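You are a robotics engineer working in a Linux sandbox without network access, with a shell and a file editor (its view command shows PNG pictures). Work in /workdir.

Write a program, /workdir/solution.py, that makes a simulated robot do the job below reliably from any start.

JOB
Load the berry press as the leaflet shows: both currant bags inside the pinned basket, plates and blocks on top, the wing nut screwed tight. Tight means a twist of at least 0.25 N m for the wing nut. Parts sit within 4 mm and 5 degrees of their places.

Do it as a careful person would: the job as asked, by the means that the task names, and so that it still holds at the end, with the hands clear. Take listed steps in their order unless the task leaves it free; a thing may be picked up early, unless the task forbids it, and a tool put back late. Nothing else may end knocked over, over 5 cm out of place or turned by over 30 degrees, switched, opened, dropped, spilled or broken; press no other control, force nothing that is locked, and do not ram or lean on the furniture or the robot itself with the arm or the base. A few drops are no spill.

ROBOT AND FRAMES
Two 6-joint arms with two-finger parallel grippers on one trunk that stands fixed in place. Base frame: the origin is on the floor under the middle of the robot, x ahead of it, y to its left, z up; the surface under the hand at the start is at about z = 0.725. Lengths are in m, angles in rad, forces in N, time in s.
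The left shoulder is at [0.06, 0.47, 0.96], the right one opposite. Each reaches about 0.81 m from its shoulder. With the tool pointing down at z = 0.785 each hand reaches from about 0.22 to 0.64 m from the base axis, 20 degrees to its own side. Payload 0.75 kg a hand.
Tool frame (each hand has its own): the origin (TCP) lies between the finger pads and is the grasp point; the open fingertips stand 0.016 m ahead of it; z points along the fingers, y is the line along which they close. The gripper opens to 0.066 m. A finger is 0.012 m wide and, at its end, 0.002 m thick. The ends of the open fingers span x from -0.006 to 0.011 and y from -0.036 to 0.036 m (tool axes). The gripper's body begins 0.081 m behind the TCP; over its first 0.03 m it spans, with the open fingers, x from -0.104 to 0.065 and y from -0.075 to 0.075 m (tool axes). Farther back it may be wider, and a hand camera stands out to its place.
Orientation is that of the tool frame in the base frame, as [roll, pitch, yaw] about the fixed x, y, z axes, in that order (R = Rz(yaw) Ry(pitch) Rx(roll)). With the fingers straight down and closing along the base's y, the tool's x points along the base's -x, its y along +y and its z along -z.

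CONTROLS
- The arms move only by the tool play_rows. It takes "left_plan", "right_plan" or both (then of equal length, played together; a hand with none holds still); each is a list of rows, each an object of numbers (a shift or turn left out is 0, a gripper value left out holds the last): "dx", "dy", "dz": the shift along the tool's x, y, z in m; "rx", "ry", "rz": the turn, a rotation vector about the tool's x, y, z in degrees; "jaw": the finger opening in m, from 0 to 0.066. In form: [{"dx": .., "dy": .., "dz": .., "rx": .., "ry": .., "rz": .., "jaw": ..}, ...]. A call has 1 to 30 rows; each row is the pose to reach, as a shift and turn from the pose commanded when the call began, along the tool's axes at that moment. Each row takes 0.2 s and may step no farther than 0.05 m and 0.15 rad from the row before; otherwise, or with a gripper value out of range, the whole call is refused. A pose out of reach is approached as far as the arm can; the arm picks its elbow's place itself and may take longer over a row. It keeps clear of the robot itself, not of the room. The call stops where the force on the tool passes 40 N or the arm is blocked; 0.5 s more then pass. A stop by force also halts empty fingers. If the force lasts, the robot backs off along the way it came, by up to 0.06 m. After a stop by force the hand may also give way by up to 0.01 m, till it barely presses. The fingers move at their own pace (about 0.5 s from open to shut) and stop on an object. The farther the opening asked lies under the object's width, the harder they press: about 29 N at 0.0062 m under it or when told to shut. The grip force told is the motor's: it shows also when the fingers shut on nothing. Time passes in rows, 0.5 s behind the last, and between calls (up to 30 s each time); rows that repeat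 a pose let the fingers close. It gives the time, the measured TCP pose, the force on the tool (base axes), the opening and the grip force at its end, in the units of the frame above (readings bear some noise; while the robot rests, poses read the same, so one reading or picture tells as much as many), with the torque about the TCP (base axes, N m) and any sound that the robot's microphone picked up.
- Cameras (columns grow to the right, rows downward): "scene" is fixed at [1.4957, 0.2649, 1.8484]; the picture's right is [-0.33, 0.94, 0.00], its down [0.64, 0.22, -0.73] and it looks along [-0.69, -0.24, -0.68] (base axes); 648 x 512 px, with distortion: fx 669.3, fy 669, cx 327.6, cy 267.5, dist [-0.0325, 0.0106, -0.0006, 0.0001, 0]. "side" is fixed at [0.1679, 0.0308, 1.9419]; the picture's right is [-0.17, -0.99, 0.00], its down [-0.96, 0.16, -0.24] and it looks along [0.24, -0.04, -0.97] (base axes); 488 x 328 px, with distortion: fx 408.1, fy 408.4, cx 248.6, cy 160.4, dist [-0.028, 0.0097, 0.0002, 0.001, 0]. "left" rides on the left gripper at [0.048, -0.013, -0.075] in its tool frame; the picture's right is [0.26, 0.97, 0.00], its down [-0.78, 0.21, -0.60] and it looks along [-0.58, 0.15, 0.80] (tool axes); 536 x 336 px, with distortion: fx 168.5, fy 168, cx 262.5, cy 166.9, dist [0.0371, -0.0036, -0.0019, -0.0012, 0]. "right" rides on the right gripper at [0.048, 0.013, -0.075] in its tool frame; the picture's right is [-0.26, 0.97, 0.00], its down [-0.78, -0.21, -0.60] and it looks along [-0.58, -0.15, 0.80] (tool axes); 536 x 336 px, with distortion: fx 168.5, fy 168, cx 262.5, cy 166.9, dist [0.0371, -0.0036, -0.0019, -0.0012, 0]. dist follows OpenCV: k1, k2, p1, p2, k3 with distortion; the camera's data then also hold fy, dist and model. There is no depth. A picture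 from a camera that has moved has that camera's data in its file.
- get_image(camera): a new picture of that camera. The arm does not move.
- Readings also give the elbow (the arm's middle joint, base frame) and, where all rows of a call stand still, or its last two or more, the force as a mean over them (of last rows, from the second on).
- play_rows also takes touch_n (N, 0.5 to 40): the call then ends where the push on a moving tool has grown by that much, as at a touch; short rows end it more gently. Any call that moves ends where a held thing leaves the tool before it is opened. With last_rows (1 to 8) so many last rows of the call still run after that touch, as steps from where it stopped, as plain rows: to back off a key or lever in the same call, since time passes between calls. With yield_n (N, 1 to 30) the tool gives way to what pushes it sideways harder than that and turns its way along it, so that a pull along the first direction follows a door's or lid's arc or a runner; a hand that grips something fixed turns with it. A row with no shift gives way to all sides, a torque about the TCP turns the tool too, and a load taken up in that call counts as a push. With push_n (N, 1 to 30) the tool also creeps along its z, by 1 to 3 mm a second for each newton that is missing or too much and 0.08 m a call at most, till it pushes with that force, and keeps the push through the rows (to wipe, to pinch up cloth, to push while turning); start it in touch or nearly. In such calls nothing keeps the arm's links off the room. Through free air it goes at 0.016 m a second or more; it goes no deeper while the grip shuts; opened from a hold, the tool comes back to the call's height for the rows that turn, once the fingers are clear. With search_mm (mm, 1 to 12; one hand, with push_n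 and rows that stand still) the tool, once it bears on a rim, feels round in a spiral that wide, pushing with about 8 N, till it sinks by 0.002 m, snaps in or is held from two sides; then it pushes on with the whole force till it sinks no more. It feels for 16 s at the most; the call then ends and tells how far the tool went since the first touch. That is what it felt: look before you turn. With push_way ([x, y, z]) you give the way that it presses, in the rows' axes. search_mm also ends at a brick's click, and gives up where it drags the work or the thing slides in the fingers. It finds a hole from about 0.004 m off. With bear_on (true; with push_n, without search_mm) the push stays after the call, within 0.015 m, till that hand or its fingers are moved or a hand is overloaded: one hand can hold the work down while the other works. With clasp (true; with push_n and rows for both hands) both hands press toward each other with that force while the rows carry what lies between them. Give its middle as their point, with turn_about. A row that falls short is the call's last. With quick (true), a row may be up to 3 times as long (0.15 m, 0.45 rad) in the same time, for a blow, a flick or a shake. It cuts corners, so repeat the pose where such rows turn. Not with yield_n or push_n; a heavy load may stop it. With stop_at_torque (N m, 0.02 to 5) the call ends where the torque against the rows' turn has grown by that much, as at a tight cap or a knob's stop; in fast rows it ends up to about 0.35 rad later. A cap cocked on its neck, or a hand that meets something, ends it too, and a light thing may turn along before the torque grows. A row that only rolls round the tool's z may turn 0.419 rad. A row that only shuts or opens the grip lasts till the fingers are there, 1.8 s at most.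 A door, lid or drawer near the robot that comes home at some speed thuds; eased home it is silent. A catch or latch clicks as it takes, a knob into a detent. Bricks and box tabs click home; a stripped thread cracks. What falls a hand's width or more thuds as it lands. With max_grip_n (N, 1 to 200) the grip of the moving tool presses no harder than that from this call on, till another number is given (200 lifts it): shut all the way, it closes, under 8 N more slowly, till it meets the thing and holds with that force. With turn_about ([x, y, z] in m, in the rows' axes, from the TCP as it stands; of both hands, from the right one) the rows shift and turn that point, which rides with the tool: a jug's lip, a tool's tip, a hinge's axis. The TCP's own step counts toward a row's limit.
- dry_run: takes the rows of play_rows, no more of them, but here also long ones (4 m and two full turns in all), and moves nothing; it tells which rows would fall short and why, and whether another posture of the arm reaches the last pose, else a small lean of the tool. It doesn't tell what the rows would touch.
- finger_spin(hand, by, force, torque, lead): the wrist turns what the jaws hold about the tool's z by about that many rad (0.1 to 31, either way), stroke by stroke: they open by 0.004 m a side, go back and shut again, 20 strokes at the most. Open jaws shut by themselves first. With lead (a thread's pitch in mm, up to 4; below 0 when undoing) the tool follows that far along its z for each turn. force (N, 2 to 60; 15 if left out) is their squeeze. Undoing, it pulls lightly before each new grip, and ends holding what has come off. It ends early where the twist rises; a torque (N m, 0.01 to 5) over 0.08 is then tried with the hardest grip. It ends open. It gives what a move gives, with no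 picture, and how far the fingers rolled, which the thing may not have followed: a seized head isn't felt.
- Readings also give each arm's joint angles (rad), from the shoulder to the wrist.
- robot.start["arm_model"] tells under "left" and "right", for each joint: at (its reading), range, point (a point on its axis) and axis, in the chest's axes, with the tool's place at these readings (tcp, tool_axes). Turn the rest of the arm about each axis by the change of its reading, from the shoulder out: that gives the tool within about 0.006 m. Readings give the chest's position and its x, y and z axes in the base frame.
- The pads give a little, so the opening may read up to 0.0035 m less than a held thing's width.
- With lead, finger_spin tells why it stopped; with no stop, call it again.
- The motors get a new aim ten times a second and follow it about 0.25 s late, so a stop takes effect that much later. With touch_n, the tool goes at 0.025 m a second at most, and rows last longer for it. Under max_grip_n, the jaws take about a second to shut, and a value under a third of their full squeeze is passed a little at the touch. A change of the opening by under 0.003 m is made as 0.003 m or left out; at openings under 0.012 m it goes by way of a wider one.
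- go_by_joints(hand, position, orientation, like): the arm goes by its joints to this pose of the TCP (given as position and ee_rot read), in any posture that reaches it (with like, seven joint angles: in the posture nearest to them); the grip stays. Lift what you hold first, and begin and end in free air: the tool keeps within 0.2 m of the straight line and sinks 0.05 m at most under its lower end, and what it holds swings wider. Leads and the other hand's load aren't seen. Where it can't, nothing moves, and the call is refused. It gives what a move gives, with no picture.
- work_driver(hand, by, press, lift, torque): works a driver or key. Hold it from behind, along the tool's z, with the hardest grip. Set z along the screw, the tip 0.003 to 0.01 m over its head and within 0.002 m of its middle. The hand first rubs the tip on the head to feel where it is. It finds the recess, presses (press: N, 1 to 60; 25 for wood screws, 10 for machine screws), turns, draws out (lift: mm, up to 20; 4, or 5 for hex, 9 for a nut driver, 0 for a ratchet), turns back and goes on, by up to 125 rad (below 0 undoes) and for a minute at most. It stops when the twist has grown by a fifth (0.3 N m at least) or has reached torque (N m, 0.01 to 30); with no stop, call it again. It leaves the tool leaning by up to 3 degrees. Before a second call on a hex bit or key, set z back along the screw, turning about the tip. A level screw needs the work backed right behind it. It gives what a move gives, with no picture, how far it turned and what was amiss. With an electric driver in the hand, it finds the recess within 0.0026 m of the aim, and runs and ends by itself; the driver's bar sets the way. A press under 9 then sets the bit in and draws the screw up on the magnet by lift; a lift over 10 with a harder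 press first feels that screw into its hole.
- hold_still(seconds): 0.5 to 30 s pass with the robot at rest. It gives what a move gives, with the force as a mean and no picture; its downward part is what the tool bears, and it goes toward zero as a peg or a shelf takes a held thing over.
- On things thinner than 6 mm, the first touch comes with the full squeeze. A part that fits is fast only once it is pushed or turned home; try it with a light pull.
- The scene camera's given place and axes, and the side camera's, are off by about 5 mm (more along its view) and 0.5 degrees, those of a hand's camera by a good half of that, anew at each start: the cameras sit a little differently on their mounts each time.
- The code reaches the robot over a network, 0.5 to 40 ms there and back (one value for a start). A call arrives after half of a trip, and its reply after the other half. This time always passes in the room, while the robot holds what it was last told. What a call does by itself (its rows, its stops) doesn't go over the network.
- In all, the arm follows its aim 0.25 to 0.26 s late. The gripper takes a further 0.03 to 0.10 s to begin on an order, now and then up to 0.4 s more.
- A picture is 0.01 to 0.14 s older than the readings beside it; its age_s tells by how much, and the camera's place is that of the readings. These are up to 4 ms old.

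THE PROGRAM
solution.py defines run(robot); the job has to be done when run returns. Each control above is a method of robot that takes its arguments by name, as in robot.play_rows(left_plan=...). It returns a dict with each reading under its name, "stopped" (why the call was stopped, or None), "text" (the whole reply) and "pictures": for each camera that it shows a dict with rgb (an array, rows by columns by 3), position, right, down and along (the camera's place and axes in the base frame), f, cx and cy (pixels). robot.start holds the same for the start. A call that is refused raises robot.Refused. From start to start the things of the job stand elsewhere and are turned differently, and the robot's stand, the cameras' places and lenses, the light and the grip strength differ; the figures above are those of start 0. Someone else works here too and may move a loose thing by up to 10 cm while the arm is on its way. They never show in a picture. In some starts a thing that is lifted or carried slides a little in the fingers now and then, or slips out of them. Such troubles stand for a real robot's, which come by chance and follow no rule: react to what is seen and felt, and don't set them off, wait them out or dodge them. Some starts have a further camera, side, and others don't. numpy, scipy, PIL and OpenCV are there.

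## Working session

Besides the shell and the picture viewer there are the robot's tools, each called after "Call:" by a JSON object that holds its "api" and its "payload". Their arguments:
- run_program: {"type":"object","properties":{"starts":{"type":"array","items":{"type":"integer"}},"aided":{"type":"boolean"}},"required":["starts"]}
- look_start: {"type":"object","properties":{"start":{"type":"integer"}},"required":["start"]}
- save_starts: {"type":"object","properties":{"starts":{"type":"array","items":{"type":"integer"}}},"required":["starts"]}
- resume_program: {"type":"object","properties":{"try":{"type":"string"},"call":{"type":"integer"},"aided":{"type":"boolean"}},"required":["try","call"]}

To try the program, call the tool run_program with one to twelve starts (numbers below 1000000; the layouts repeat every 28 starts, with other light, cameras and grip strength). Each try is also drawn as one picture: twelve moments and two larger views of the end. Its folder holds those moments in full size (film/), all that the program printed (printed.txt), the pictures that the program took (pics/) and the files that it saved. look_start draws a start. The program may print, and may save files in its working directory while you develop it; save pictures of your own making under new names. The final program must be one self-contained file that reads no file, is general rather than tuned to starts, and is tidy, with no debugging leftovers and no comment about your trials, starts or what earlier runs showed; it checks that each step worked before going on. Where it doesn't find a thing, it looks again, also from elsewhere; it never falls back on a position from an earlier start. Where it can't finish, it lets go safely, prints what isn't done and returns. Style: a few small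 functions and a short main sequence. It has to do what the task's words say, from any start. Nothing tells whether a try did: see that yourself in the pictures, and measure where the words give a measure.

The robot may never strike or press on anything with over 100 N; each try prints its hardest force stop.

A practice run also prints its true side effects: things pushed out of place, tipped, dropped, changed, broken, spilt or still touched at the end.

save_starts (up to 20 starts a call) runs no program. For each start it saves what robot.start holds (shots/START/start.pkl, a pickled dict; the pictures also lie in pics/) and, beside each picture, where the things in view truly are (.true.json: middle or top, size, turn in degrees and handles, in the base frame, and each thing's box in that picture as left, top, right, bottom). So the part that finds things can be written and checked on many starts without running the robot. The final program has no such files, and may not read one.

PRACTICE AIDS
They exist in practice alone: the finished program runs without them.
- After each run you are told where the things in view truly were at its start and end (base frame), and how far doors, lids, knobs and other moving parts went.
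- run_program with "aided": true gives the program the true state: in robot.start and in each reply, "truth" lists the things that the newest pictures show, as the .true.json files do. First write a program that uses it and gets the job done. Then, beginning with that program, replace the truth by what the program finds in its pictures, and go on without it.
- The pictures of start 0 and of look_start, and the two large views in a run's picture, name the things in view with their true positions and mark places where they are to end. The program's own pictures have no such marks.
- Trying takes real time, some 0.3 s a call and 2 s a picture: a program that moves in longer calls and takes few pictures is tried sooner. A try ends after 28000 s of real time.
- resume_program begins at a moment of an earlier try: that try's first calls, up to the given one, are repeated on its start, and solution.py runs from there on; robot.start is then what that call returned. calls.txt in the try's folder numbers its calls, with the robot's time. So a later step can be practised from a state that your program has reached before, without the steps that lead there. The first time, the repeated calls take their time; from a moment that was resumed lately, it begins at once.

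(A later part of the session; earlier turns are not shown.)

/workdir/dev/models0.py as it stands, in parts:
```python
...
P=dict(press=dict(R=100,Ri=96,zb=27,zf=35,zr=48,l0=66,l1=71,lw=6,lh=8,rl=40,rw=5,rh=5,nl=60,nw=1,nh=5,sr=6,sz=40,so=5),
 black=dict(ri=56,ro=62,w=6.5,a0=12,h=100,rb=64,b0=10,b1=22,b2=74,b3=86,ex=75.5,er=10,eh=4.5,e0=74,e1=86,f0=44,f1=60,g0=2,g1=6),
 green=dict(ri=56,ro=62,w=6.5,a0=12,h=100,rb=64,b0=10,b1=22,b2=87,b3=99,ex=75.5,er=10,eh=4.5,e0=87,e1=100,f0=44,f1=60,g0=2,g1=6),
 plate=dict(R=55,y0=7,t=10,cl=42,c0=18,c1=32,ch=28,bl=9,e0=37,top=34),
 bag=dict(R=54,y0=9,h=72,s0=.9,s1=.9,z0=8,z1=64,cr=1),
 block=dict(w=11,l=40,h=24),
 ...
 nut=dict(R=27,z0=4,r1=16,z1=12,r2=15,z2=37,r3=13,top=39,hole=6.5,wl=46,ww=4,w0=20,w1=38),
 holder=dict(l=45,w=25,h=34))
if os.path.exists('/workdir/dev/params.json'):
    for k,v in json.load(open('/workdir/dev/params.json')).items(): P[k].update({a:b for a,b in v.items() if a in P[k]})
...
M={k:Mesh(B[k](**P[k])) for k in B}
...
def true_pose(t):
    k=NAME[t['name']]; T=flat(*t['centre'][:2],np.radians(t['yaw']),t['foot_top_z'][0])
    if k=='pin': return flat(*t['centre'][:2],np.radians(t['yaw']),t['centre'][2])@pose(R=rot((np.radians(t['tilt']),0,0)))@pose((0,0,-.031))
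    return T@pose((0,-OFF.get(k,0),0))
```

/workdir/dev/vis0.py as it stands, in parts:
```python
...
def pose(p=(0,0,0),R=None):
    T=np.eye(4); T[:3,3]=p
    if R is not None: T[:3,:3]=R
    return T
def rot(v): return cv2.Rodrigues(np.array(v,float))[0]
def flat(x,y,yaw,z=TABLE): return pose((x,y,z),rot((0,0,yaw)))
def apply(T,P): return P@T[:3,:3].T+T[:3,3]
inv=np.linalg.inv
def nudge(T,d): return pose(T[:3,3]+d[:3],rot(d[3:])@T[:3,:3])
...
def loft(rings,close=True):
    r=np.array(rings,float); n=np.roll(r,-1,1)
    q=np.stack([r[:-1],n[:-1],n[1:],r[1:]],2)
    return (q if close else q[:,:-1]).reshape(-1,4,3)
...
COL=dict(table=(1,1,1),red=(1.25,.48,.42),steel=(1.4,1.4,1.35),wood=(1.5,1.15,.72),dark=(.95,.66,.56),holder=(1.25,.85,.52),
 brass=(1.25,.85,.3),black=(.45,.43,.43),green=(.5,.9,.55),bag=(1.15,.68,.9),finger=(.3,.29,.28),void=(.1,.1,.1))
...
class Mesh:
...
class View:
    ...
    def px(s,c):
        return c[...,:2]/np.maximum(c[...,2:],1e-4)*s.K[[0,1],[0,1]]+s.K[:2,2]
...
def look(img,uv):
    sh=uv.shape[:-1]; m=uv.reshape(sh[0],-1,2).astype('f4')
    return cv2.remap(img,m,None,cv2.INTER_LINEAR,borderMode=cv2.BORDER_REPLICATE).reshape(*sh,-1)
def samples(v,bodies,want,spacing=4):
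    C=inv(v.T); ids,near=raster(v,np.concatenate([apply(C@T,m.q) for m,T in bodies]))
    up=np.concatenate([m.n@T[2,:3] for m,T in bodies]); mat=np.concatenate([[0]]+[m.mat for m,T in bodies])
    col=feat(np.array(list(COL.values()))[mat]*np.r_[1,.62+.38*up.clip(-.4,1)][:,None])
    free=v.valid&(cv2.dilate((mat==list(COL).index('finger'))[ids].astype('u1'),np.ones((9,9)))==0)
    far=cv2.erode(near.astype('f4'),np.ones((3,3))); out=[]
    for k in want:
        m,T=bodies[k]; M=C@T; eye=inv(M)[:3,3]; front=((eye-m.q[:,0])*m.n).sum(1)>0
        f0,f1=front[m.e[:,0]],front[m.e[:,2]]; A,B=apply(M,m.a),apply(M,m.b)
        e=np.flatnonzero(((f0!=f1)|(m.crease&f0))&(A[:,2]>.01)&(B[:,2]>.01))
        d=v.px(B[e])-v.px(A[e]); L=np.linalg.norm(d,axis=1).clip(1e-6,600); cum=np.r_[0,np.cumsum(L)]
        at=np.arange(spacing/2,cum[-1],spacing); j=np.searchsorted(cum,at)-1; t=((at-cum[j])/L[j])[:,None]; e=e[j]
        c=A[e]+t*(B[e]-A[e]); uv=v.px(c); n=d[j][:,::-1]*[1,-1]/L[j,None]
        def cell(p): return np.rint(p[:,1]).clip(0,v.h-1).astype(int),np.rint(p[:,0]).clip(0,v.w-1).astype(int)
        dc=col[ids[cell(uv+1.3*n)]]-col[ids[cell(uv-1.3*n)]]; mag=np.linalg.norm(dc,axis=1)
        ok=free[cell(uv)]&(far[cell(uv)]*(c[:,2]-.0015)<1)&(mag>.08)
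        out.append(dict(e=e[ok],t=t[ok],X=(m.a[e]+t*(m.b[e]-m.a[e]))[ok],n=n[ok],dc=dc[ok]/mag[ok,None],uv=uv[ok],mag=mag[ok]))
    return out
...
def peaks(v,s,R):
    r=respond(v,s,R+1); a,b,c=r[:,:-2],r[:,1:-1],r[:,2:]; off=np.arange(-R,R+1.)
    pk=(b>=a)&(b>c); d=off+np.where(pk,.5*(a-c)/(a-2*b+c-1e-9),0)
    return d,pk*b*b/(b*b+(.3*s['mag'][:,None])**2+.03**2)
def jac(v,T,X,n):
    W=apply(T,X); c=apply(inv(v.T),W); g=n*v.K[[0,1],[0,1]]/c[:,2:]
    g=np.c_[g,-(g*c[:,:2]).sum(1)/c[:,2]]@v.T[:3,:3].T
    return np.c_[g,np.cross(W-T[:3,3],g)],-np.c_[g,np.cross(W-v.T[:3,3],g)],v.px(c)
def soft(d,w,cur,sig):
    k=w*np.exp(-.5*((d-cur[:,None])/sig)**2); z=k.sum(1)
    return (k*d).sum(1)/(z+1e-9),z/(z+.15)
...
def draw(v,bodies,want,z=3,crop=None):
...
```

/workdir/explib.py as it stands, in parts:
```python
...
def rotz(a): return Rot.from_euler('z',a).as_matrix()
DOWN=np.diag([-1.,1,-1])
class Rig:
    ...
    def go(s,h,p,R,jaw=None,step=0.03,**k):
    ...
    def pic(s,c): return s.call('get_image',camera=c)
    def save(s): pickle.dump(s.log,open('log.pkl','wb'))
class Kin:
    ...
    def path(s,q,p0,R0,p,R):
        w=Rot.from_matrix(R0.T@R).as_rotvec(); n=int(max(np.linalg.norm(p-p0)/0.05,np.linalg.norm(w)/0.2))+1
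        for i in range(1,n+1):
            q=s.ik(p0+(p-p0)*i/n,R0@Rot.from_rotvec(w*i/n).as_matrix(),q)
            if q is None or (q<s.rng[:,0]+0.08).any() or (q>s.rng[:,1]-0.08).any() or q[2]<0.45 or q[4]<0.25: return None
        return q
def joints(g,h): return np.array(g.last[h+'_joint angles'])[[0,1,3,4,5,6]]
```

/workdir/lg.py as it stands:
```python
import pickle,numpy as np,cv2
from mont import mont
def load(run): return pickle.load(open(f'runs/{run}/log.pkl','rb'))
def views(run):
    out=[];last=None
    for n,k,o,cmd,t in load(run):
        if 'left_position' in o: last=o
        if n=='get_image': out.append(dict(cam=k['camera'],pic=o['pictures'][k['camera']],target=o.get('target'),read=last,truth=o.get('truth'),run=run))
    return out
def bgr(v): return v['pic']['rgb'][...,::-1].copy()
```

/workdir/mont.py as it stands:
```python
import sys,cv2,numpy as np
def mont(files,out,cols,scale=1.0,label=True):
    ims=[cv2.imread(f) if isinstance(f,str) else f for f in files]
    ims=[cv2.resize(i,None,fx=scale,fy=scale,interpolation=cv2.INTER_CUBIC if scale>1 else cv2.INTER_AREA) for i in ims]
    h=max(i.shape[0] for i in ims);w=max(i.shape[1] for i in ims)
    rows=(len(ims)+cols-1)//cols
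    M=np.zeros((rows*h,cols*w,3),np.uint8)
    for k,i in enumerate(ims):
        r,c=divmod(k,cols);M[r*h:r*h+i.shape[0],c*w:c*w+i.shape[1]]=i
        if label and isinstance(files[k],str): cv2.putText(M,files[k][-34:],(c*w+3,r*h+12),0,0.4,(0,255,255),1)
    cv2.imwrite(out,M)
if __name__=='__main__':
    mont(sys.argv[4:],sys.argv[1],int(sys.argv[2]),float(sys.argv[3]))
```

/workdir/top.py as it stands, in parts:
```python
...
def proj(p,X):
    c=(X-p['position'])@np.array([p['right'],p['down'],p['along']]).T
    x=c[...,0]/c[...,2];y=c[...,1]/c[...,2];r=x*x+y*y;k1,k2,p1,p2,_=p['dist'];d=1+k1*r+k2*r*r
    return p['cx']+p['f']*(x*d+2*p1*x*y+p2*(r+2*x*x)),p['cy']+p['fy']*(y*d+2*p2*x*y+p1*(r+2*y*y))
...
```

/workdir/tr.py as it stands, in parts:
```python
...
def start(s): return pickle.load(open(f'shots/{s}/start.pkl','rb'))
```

View /workdir/v/a.png

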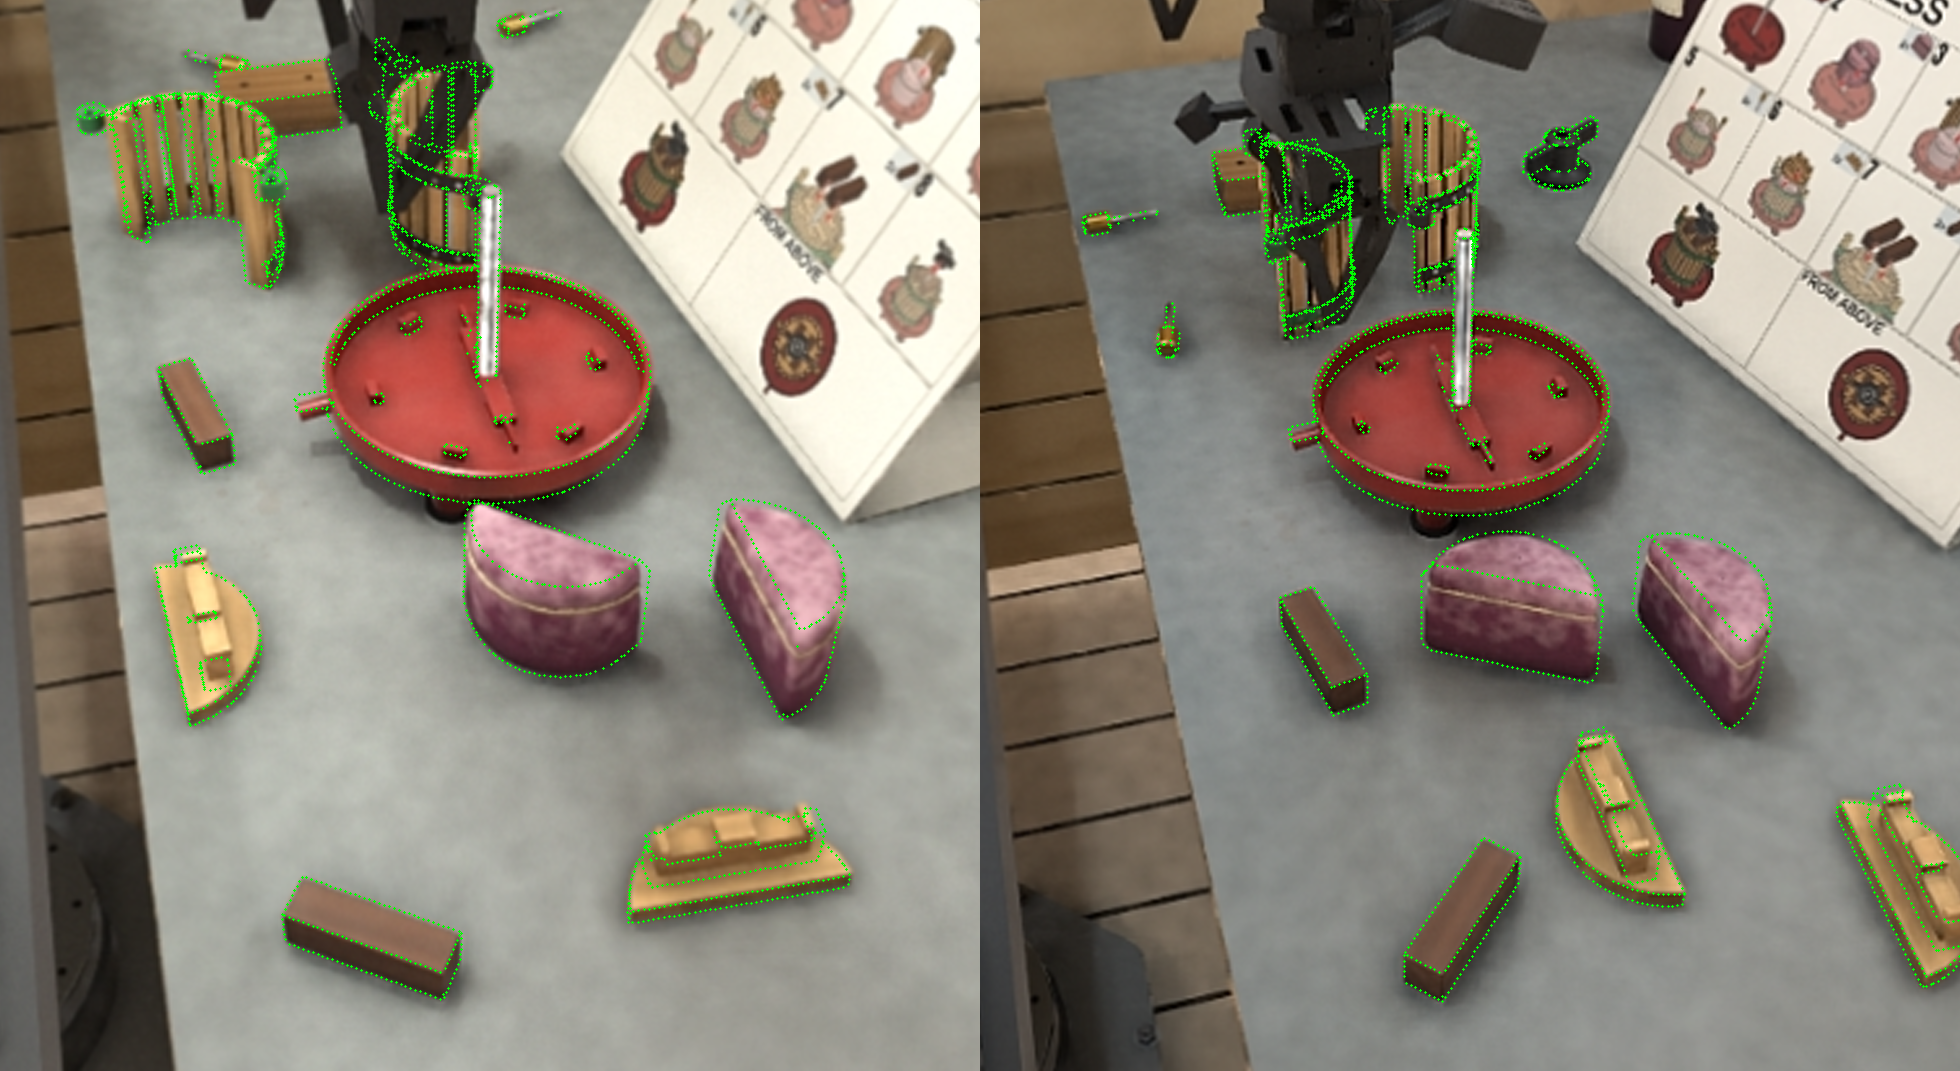

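```bash
cd /workdir; cat explib.py > solution.py; cat >> solution.py <<'E'
def run(robot):
    g=Rig(robot); T=robot.start['truth']; rng=np.random.default_rng(1)
    K={h:Kin(robot.start,h) for h in('left','right')}
    park={'left':[0.33,0.42,1.03],'right':[0.33,-0.42,1.03]}
    for h in park: g.go(h,park[h],DOWN)
    for h,s in(('left',1),('right',-1)):
        g.go(h,[0.55,0.42*s,0.9],DOWN)
        for j in(0.066,0.05,0.035,0.02,0.01,0.0):
            g.go(h,*g.cmd[h],jaw=j); g.pic(h)['target']=dict(name='finger')
        g.go(h,park[h],DOWN,jaw=0.066)
    g.go('left',[0.40,0.16,0.98],rotz(-np.pi/2)@Rot.from_euler('y',-75,degrees=True).as_matrix()@DOWN)
    for a,j in((0,0.066),(0,0.02),(np.pi/2,0.02),(np.pi,0.02)):
        g.go('right',[0.38,-0.08,0.95],rotz(a*0.999)@DOWN,jaw=j); g.pic('left')['target']=dict(name='other'); g.pic('scene')['target']=dict(name='other')
    g.go('right',[0.38,-0.2,1.0],rotz(1.5)@DOWN,jaw=0.066)
    for h in park: g.go(h,park[h],DOWN)
    for h,s in(('left',1),('right',-1)):
        n=0
        while n<36:
            p=np.array([rng.uniform(.33,.6),s*rng.uniform(-.05,.45),0]); p[2]=rng.uniform(.88,1.0)
            if abs(p[1])<0.3: p[2]=rng.uniform(.95,1.0)
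            tilt=rng.choice([0,0,0.3,0.6]); az=np.arctan2(p[1]-s*.47,p[0]-.06)+rng.normal()*0.8
            R=rotz(az)@Rot.from_euler('y',-tilt).as_matrix()@rotz(rng.uniform(-2.4,2.4))@DOWN
            p0,R0=g.cmd[h]; a=np.r_[p0[:2],max(p0[2],.95)]; b=np.r_[p[:2],max(p[2],.95)]; q=joints(g,h)
            for sg in((p0,R0,a,R0),(a,R0,b,R),(b,R,p,R)):
                if q is not None: q=K[h].path(q,*sg)
            if q is None: continue
            if p0[2]<.95: g.go(h,a,R0,step=.045)
            g.go(h,b,R,step=.045)
            if p[2]<.95: g.go(h,p,R,step=.045)
            g.pic(h)['target']=dict(name='calib'); n+=1
        g.go(h,np.r_[g.cmd[h][0][:2],max(g.cmd[h][0][2],.95)],g.cmd[h][1]); g.go(h,park[h],DOWN)
    g.save()
E
```

```text
(no output)
```

Call:
{"api": "run_program", "payload": {"starts": [12,22], "aided": true}}

```text
start 12: the program ran to its end; ended at 298 s after 219 calls; force stops 0; side effects: none; picture: runs/009_start12/film.png
truly, at the start (base frame, m): berry press middle [0.488, -0.038, 0.812], turned -89.0 degrees; black-banded basket half middle [0.549, 0.217, 0.775], turned -92.0 degrees; green-banded basket half middle [0.438, 0.182, 0.775], turned -95.0 degrees; currant bag middle [0.584, -0.272, 0.761], turned -80.0 degrees; pressing plate middle [0.626, -0.45, 0.742], turned -94.0 degrees; pressing block middle [0.388, -0.41, 0.737], turned -46.0 degrees; locking pin middle [0.309, 0.315, 0.733], turned -84.0 degrees; currant bag middle [0.477, -0.225, 0.761], turned -31.0 degrees; pressing plate middle [0.479, -0.371, 0.742], turned 89.0 degrees; pressing block middle [0.361, -0.21, 0.737], turned -170.0 degrees; locking pin middle [0.324, 0.151, 0.733], turned -11.0 degrees; wing nut middle [0.69, 0.302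, 0.745], turned -148.0 degrees; pin holder middle [0.44, 0.335, 0.742], turned 0.0 degrees
truly, at the end (base frame, m): berry press middle [0.488, -0.038, 0.812], turned -89.0 degrees; black-banded basket half middle [0.549, 0.217, 0.775], turned -92.0 degrees; green-banded basket half middle [0.438, 0.182, 0.775], turned -95.0 degrees; currant bag middle [0.584, -0.272, 0.761], turned -80.0 degrees; pressing plate middle [0.626, -0.45, 0.742], turned -94.0 degrees; pressing block middle [0.388, -0.41, 0.737], turned -46.0 degrees; locking pin middle [0.309, 0.315, 0.733], turned -84.0 degrees; currant bag middle [0.477, -0.225, 0.761], turned -31.0 degrees; pressing plate middle [0.479, -0.371, 0.742], turned 89.0 degrees; pressing block middle [0.361, -0.21, 0.737], turned -170.0 degrees; locking pin middle [0.324, 0.151, 0.733], turned -11.0 degrees; wing nut middle [0.69, 0.302, 0.745], turned -148.0 degrees; pin holder middle [0.44, 0.335, 0.742], turned 0.0 degrees

start 22: the program ran to its end; ended at 296 s after 219 calls; force stops 0; side effects: none; picture: runs/009_start22/film.png
truly, at the start (base frame, m): berry press middle [0.434, -0.092, 0.812], turned -87.0 degrees; black-banded basket half middle [0.535, 0.141, 0.775], turned -88.0 degrees; green-banded basket half middle [0.426, 0.131, 0.775], turned 89.0 degrees; currant bag middle [0.534, -0.309, 0.761], turned -94.0 degrees; pressing plate middle [0.661, -0.463, 0.742], turned -167.0 degrees; pressing block middle [0.319, -0.298, 0.737], turned -16.0 degrees; locking pin middle [0.264, 0.093, 0.733], turned -6.0 degrees; currant bag middle [0.441, -0.294, 0.761], turned 53.0 degrees; pressing plate middle [0.452, -0.486, 0.742], turned 74.0 degrees; pressing block middle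 [0.632, -0.305, 0.737], turned 64.0 degrees; locking pin middle [0.296, 0.19, 0.733], turned -4.0 degrees; wing nut middle [0.607, 0.315, 0.745], turned 166.0 degrees; pin holder middle [0.39, 0.285, 0.742], turned 0.0 degrees
truly, at the end (base frame, m): berry press middle [0.434, -0.092, 0.812], turned -87.0 degrees; black-banded basket half middle [0.535, 0.141, 0.775], turned -88.0 degrees; green-banded basket half middle [0.426, 0.131, 0.775], turned 89.0 degrees; currant bag middle [0.534, -0.309, 0.761], turned -94.0 degrees; pressing plate middle [0.661, -0.463, 0.742], turned -167.0 degrees; pressing block middle [0.319, -0.298, 0.737], turned -16.0 degrees; locking pin middle [0.264, 0.093, 0.733], turned -6.0 degrees; currant bag middle [0.441, -0.294, 0.761], turned 53.0 degrees; pressing plate middle [0.452, -0.486, 0.742], turned 74.0 degrees; pressing block middle [0.632, -0.305, 0.737], turned 64.0 degrees; locking pin middle [0.296, 0.19, 0.733], turned -4.0 degrees; wing nut middle [0.607, 0.315, 0.745], turned 166.0 degrees; pin holder middle [0.39, 0.285, 0.742], turned 0.0 degrees
```

```bash
cd /workdir; ls runs; python3 -c "
from lg import *
import glob
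V=views(glob.glob('runs/*_start12')[0][5:])
F=[bgr(v) for v in V if v['target']['name']=='finger']
G=lambda i:(255*(i/255.)**.6).astype('u1')
mont([G(F[i]) for i in(0,2,5,6,8,11)],'v/a.png',3,1.2)
mont([G(bgr(v)) for v in V if v['target']['name']=='other' and v['cam']=='left'],'v/b.png',2,1.5)
"
```

```text
002_start1
004_start1
005_start1
005_start5
006_start9
007_start8
009_start12
009_start22
```

View /workdir/v/a.png

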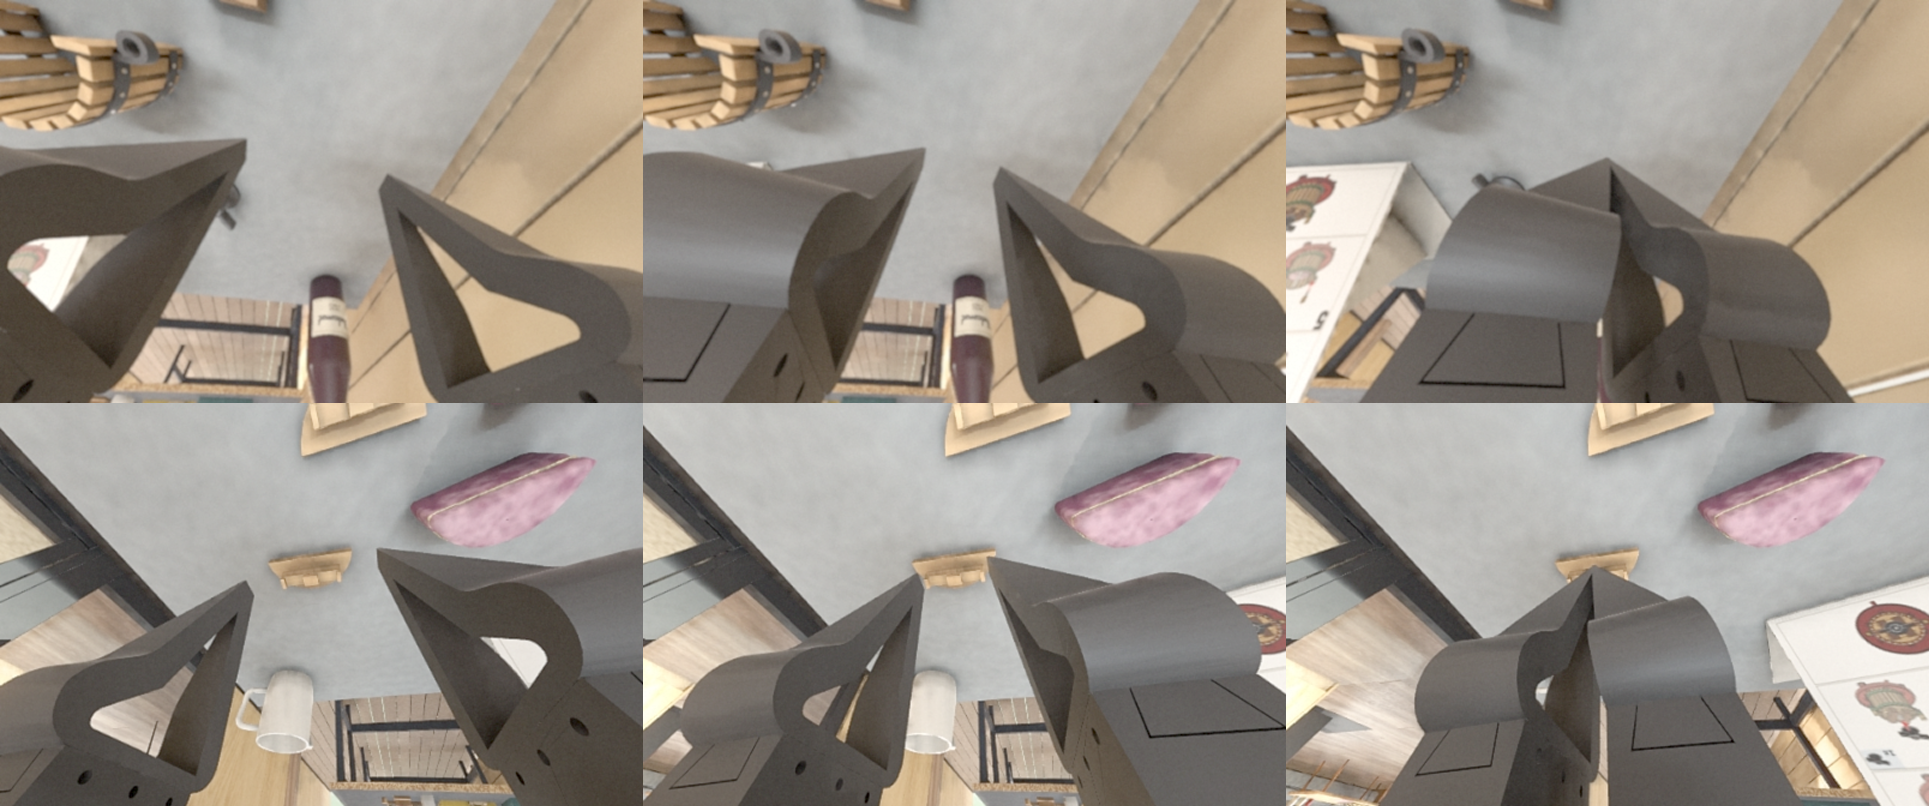

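View /workdir/v/b.png

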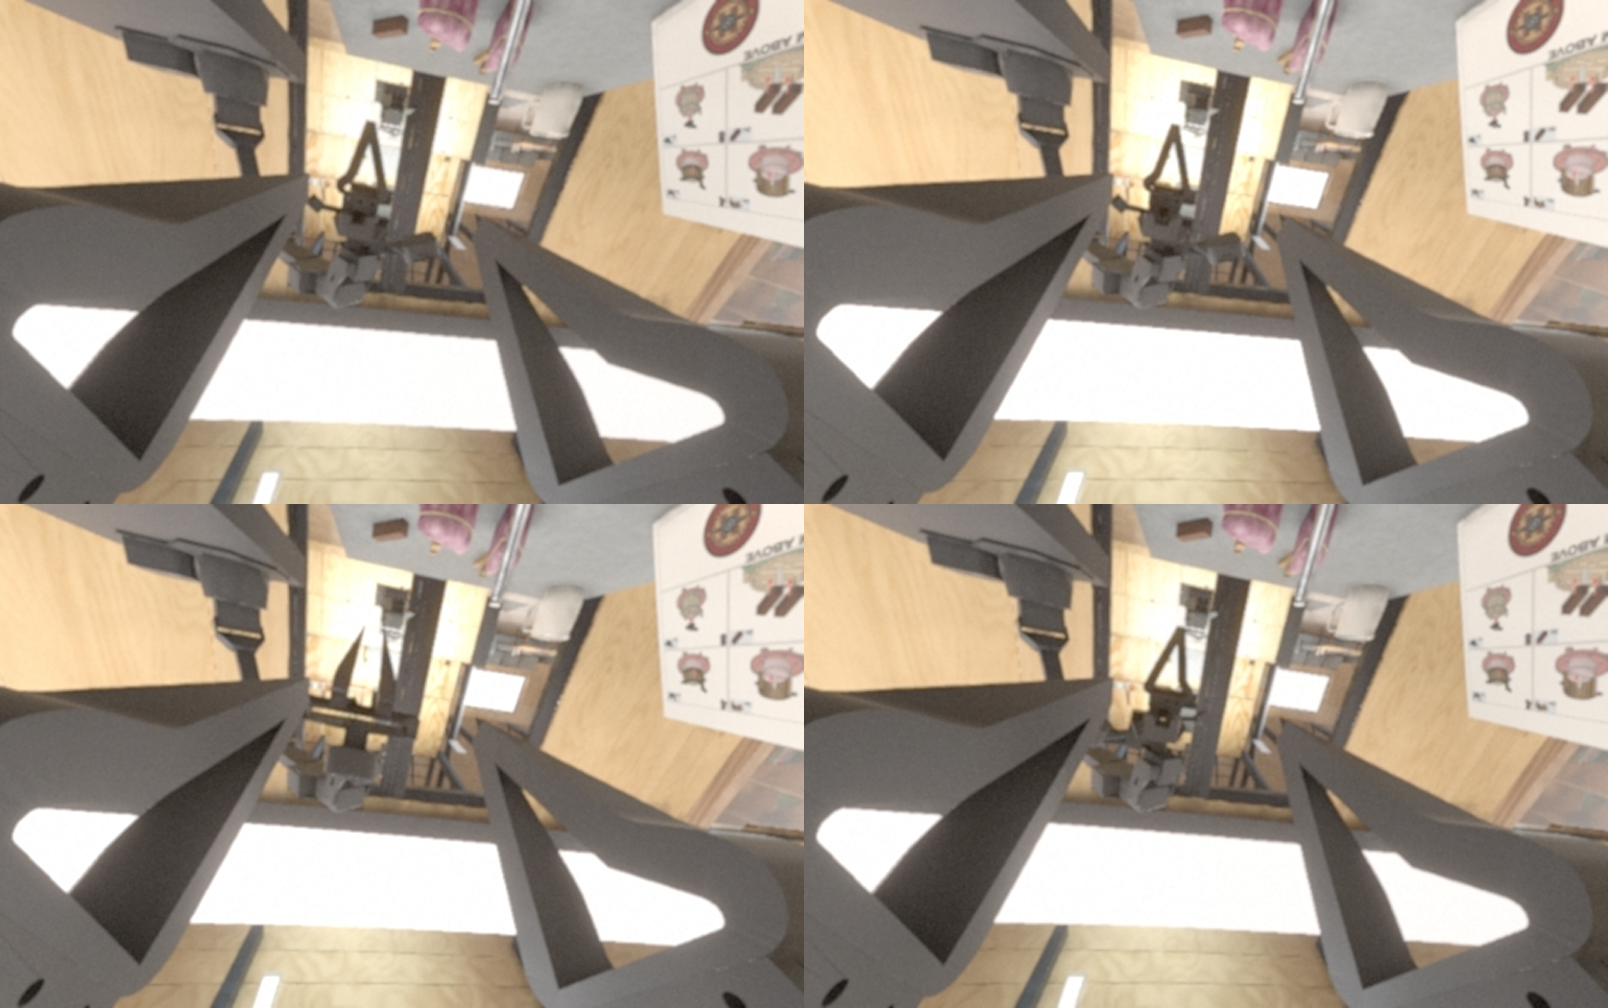

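```bash
cd /workdir; cat > dev/t2.py <<'E'
import sys; sys.path[:0]=['/workdir','/workdir/dev']
from models0 import *; from tr import *; from mont import mont; from top import proj
from lg import views
import glob
def tool(d,h): return pose(d[h+'_position'],Rot.from_euler('xyz',d[h+'_ee_rot']).as_matrix())
ims=[]
xs=np.arange(-.04,.045,.00015); zs=np.arange(-.085,.025,.00015)
for h,y in(('left',-.033),('left',.033),('right',.033)):
    acc=[]
    for s in range(28):
        d=start(s); p=d['pictures'][h]
        X=np.stack(np.broadcast_arrays(xs[None],y,zs[:,None]),-1)
        u,v=proj(p,apply(tool(d,h),X)); acc.append(cv2.remap(p['rgb'],u.astype('f4'),v.astype('f4'),1))
    im=(255*(np.median(acc,0)/255)**.5).astype('u1')[...,::-1].copy()
    for x in np.arange(-.04,.045,.01): cv2.line(im,(int((x+.04)/.00015),0),(int((x+.04)/.00015),999),(0,255,255) if abs(x)>1e-6 else (0,0,255),1)
    for z in np.arange(-.08,.025,.01): cv2.line(im,(0,int((z+.085)/.00015)),(999,int((z+.085)/.00015)),(0,255,255) if abs(z)>1e-6 else (0,0,255),1)
    ims.append(im)
mont(ims,'v/a.png',3)
for s in range(4):
    d=start(s)
    for h in('left','right'):
        v=View(d['pictures'][h]); print((inv(tool(d,h))@v.T)[:3].round(4).tolist(),v.K[0,0],v.K[:2,2],d['pictures'][h]['dist'])
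E
python3 dev/t2.py
```

```text
[[0.2565, -0.7752, -0.5772, 0.0483], [0.9665, 0.207, 0.1515, -0.0127], [0.0021, -0.5968, 0.8024, -0.0745]] 168.5 [262.5 166.9] [ 0.0371 -0.0036 -0.0019 -0.0012  0.    ]
[[-0.2554, -0.7753, -0.5776, 0.0481], [0.9668, -0.2043, -0.1533, 0.012], [0.0009, -0.5976, 0.8018, -0.0747]] 168.5 [262.5 166.9] [ 0.0371 -0.0036 -0.0019 -0.0012  0.    ]
[[0.2556, -0.7752, -0.5777, 0.0482], [0.9668, 0.204, 0.1539, -0.0127], [-0.0014, -0.5979, 0.8016, -0.0743]] 168.5 [262.5 166.9] [ 0.0371 -0.0036 -0.0019 -0.0012  0.    ]
[[-0.2558, -0.7743, -0.5788, 0.0485], [0.9667, -0.2062, -0.1514, 0.0126], [-0.0021, -0.5983, 0.8013, -0.0746]] 168.5 [262.5 166.9] [ 0.0371 -0.0036 -0.0019 -0.0012  0.    ]
[[0.2548, -0.7759, -0.5771, 0.0484], [0.967, 0.2051, 0.1511, -0.0126], [0.0011, -0.5966, 0.8026, -0.0742]] 168.5 [262.5 166.9] [ 0.0371 -0.0036 -0.0019 -0.0012  0.    ]
[[-0.2559, -0.7758, -0.5768, 0.0485], [0.9667, -0.205, -0.1532, 0.0125], [0.0006, -0.5967, 0.8024, -0.0747]] 168.5 [262.5 166.9] [ 0.0371 -0.0036 -0.0019 -0.0012  0.    ]
[[0.255, -0.7761, -0.5767, 0.0478], [0.9669, 0.2054, 0.1511, -0.0127], [0.0011, -0.5962, 0.8029, -0.0743]] 168.5 [262.5 166.9] [ 0.0371 -0.0036 -0.0019 -0.0012  0.    ]
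[[-0.2564, -0.7761, -0.5761, 0.0478], [0.9666, -0.2061, -0.1526, 0.013], [-0.0003, -0.596, 0.803, -0.075]] 168.5 [262.5 166.9] [ 0.0371 -0.0036 -0.0019 -0.0012  0.    ]
```

View /workdir/v/a.png

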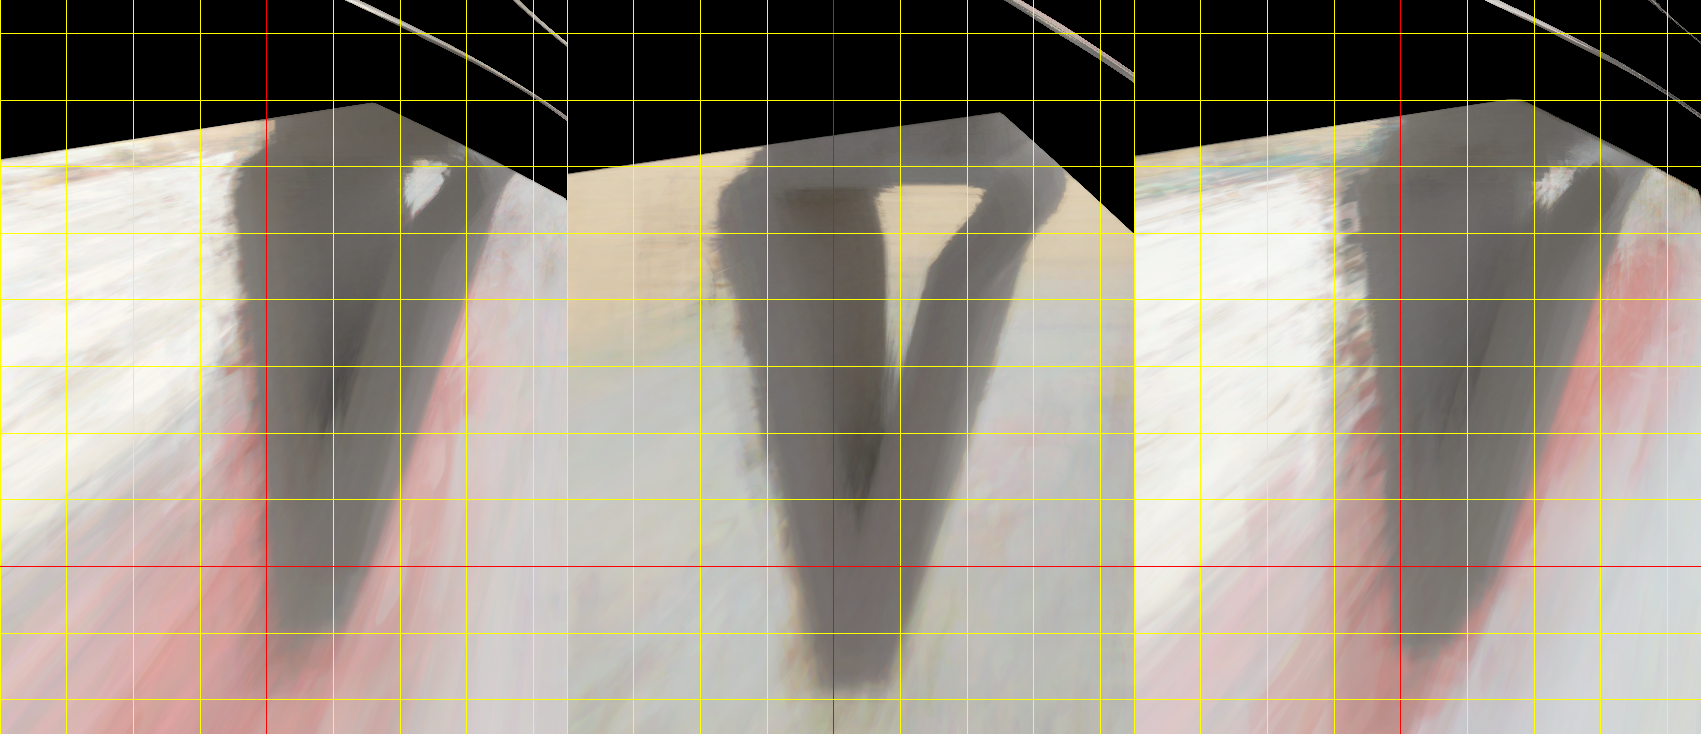

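```bash
cd /workdir; python3 - <<'E'
s=open('dev/vis0.py').read()
s=s.replace("ok=free[cell(uv)]&","ok=(v.valid if m.mat[0]==list(COL).index('finger') else free)[cell(uv)]&")
s=s.replace("far=cv2.erode(near.astype('f4'),np.ones((3,3))); out=[]","far=cv2.erode(near.astype('f4'),np.ones((3,3))); out=[]; v.syn=col,ids; v.free=free")
s+='''
def search(v,bodies,want,sd,camera=True,n=500):
    S=samples(v,bodies,want); X=np.concatenate([apply(bodies[k][1],s['X']) for k,s in zip(want,S)])
    if len(X)<10: return np.zeros(6)
    uv,nn=[np.concatenate([s[k] for s in S]) for k in('uv','n')]; col,ids=v.syn
    syn=cv2.GaussianBlur(col[ids],(0,0),2); real=cv2.GaussianBlur(v.f,(0,0),2); free=v.free.astype('f4')
    dc=look(syn,uv+3*nn)-look(syn,uv-3*nn); mag=np.linalg.norm(dc,axis=1)
    rng=np.random.default_rng(0); k=rng.choice(len(X),200,p=mag**2/(mag**2).sum()); X,nn,dc,mag=X[k],nn[k],dc[k],mag[k]
    pivot=(v.T if camera else bodies[want[0]][1])[:3,3]; C=inv(v.T); best=np.zeros((1,6))
    for scale in(1,.4,.2,.1):
        z=np.r_[best,best[rng.integers(len(best),size=n)]+scale*rng.normal(size=(n,6))]; d=z*sd
        R=Rot.from_rotvec(d[:,3:]).as_matrix()
        W=(X-pivot-d[:,None,:3])@R if camera else (X-pivot)@R.transpose(0,2,1)+d[:,None,:3]
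        u=v.px(apply(C,W+pivot)); g=look(real,u+3*nn)-look(real,u-3*nn)
        sc=2*(g*dc).sum(2)/((g*g).sum(2)+mag**2); seen=look(free,u)[...,0]
        sc=(sc.clip(0)**2*seen+.15*(1-seen)).mean(1)-.002*(z*z).sum(1)
        best=z[np.argsort(-sc)[:int(2+25*scale)]]
    return best[0]*sd
'''
open('dev/vis0.py','w').write(s)
s=open('dev/models0.py').read()
s=s.replace(" holder=dict(l=45,w=25,h=34))"," holder=dict(l=45,w=25,h=34),\n finger=dict(a0=-2,a1=9,t0=2,t1=11,x1=19,b0=-13,b1=26,t2=17,z2=-40,c1=33,t3=20,z3=-48,d0=-16,d1=35,z4=-57,y0=0,tilt=0))")
s=s.replace("B=dict(","""def finger(a0,a1,t0,t1,x1,b0,b1,t2,z2,c1,t3,z3,d0,d1,z4,y0,tilt):
    lo=lambda z:a0+(b0-a0)*(16-z)/(16-z2)
    sec=[(-68,-8,24,t3),(z4,d0,d1,t3),(z3,lo(z3),c1,t3),(z2,b0,b1,t2),(-15,lo(-15),x1,t1),(16,a0,a1,t0),(16,3,3,0)]
    return [('finger',loft([[(a,y0+tilt*z/50,z),(b,y0+tilt*z/50,z),(b,t,z),(a,t,z)] for z,a,b,t in sec]))]
def finger2(**k): return [(m,(q*[1,-1,1])[:,::-1]) for m,q in finger(**k)]
def fingers(T,w): return [(M['finger'],T@pose((0,w/2,0))),(M['finger2'],T@pose((0,-w/2,0)))]
def tool(d,h): return pose(d[h+'_position'],Rot.from_euler('xyz',d[h+'_ee_rot']).as_matrix())
P['finger2']=P['finger']
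B=dict(finger=finger,finger2=finger2,""")
s=s.replace("if k=='pin': return flat(*t['centre'][:2],np.radians(t['yaw']),t['centre'][2])@pose(R=rot((np.radians(t['tilt']),0,0)))","if k=='pin': return flat(*t['centre'][:2],np.radians(t['yaw']),t['centre'][2])@pose(R=rot((np.radians(t['tilt']),0,0)))")
open('dev/models0.py','w').write(s)
E
cat > dev/ba_finger.py <<'E'
import sys; sys.path[:0]=['/workdir','/workdir/dev']
from models0 import *; from tr import *; from mont import mont
from lg import views
import models0
G={}
for s in list(range(34))+[49,77,56,84]:
    d=start(s)
    for h in('left','right'): G[s,h]=[(d['pictures'][h],d)]
for r in('009_start12','009_start22'):
    for w in views(r):
        if w['target']['name']=='finger': G.setdefault((r,w['cam']),[]).append((w['pic'],w['read']))
GG=[]
for (s,h),L in G.items():
    vs=[]
    for p,d in L:
        v=View(p); v.T0=inv(tool(d,h))@v.T; v.T=v.T0.copy(); v.wd=d[h+'_width']; vs.append(v)
    GG.append([s,h,vs,np.zeros(6)])
keys=list(P['finger']); th0=np.array([P['finger'][k] for k in keys],float); th=th0.copy(); n=len(th)
PC=np.diag(1/np.repeat([.0025,.005],3)**2)
for it,(R,sig) in enumerate([(16,8),(16,6),(12,4),(10,3),(8,2),(6,1.5),(4,1),(4,1),(4,1)]):
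    par=dict(zip(keys,th)); dM={}
    for f in('finger','finger2'):
        M[f]=Mesh(B[f](**par),M[f]); dM[f]=[Mesh(B[f](**{**par,k:par[k]+.1}),M[f]) for k in keys]
    Ht=np.eye(n)/3**2; bt=-(th-th0)/3**2; back=[]; sc=[]
    for g in GG:
        H=np.zeros((6+n,6+n)); b=np.zeros(6+n); H[:6,:6]=PC; b[:6]=-PC@g[3]
        for v in g[2]:
            v.T=nudge(v.T0,g[3]); bod=fingers(np.eye(4),v.wd)
            for f,(m,T),s in zip(('finger','finger2'),bod,samples(v,bod,[0,1])):
                ok=s['X'][:,2]>-.058; s={k:x[ok] for k,x in s.items()}
                d,w=peaks(v,s,R); Jo,J,uv=jac(v,T,s['X'],s['n']); mm,z=soft(d,w,0*d[:,0],sig); sc.append(z.mean())
                Js=np.stack([((q.a[s['e']]+s['t']*(q.b-q.a)[s['e']]-s['X'])*Jo[:,:3]).sum(1)/.1 for q in dM[f]],1)
                J=np.c_[J,Js]; z=z/sig**2/8; H+=(J.T*z)@J; b+=J.T@(z*mm)
        A=inv(H[:6,:6]); Ht+=H[6:,6:]-H[6:,:6]@A@H[:6,6:]; bt+=b[6:]-H[6:,:6]@A@b[:6]; back.append((A,H[:6,6:],b[:6]))
    dt=np.linalg.solve(Ht,bt); th+=dt
    for g,(A,C,b) in zip(GG,back): g[3]+=A@(b-C@dt)
    print(it,np.mean(sc).round(3))
print(dict(zip(keys,th.round(1).tolist())))
for h in('left','right'):
    D=np.array([g[3] for g in GG if g[1]==h])*np.repeat([1000,57.3],3); print(h,D.mean(0).round(2),D.std(0).round(2))
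json.dump({'finger':dict(zip(keys,th.round(2).tolist()))},open('dev/params.json','w'))
vs=[GG[0][2][0],GG[3][2][0],GG[-2][2][2],GG[-1][2][5]]
mont([draw(v,fingers(np.eye(4),v.wd),[0,1],1.8)[180:] for v in vs],'v/a.png',2)
E
time python3 dev/ba_finger.py
```

```text
0 0.617
1 0.623
2 0.6
3 0.558
4 0.512
5 0.489
6 0.444
7 0.463
8 0.473
{'a0': -3.0, 'a1': 9.7, 't0': -0.2, 't1': 14.9, 'x1': 15.7, 'b0': -17.9, 'b1': 20.0, 't2': 23.6, 'z2': -36.4, 'c1': 31.3, 't3': 21.4, 'z3': -50.0, 'd0': -22.1, 'd1': 33.9, 'z4': -53.7, 'y0': 2.0, 'tilt': -2.9}
left [ 0.62  0.86  0.28  0.02  0.02 -0.01] [2.01 1.74 2.4  0.21 0.19 0.22]
right [ 0.32  0.26  0.48 -0.09  0.01  0.02] [1.75 1.77 1.95 0.18 0.18 0.19]
real	0m7.904s
user	0m7.010s
sys	0m1.336s
```

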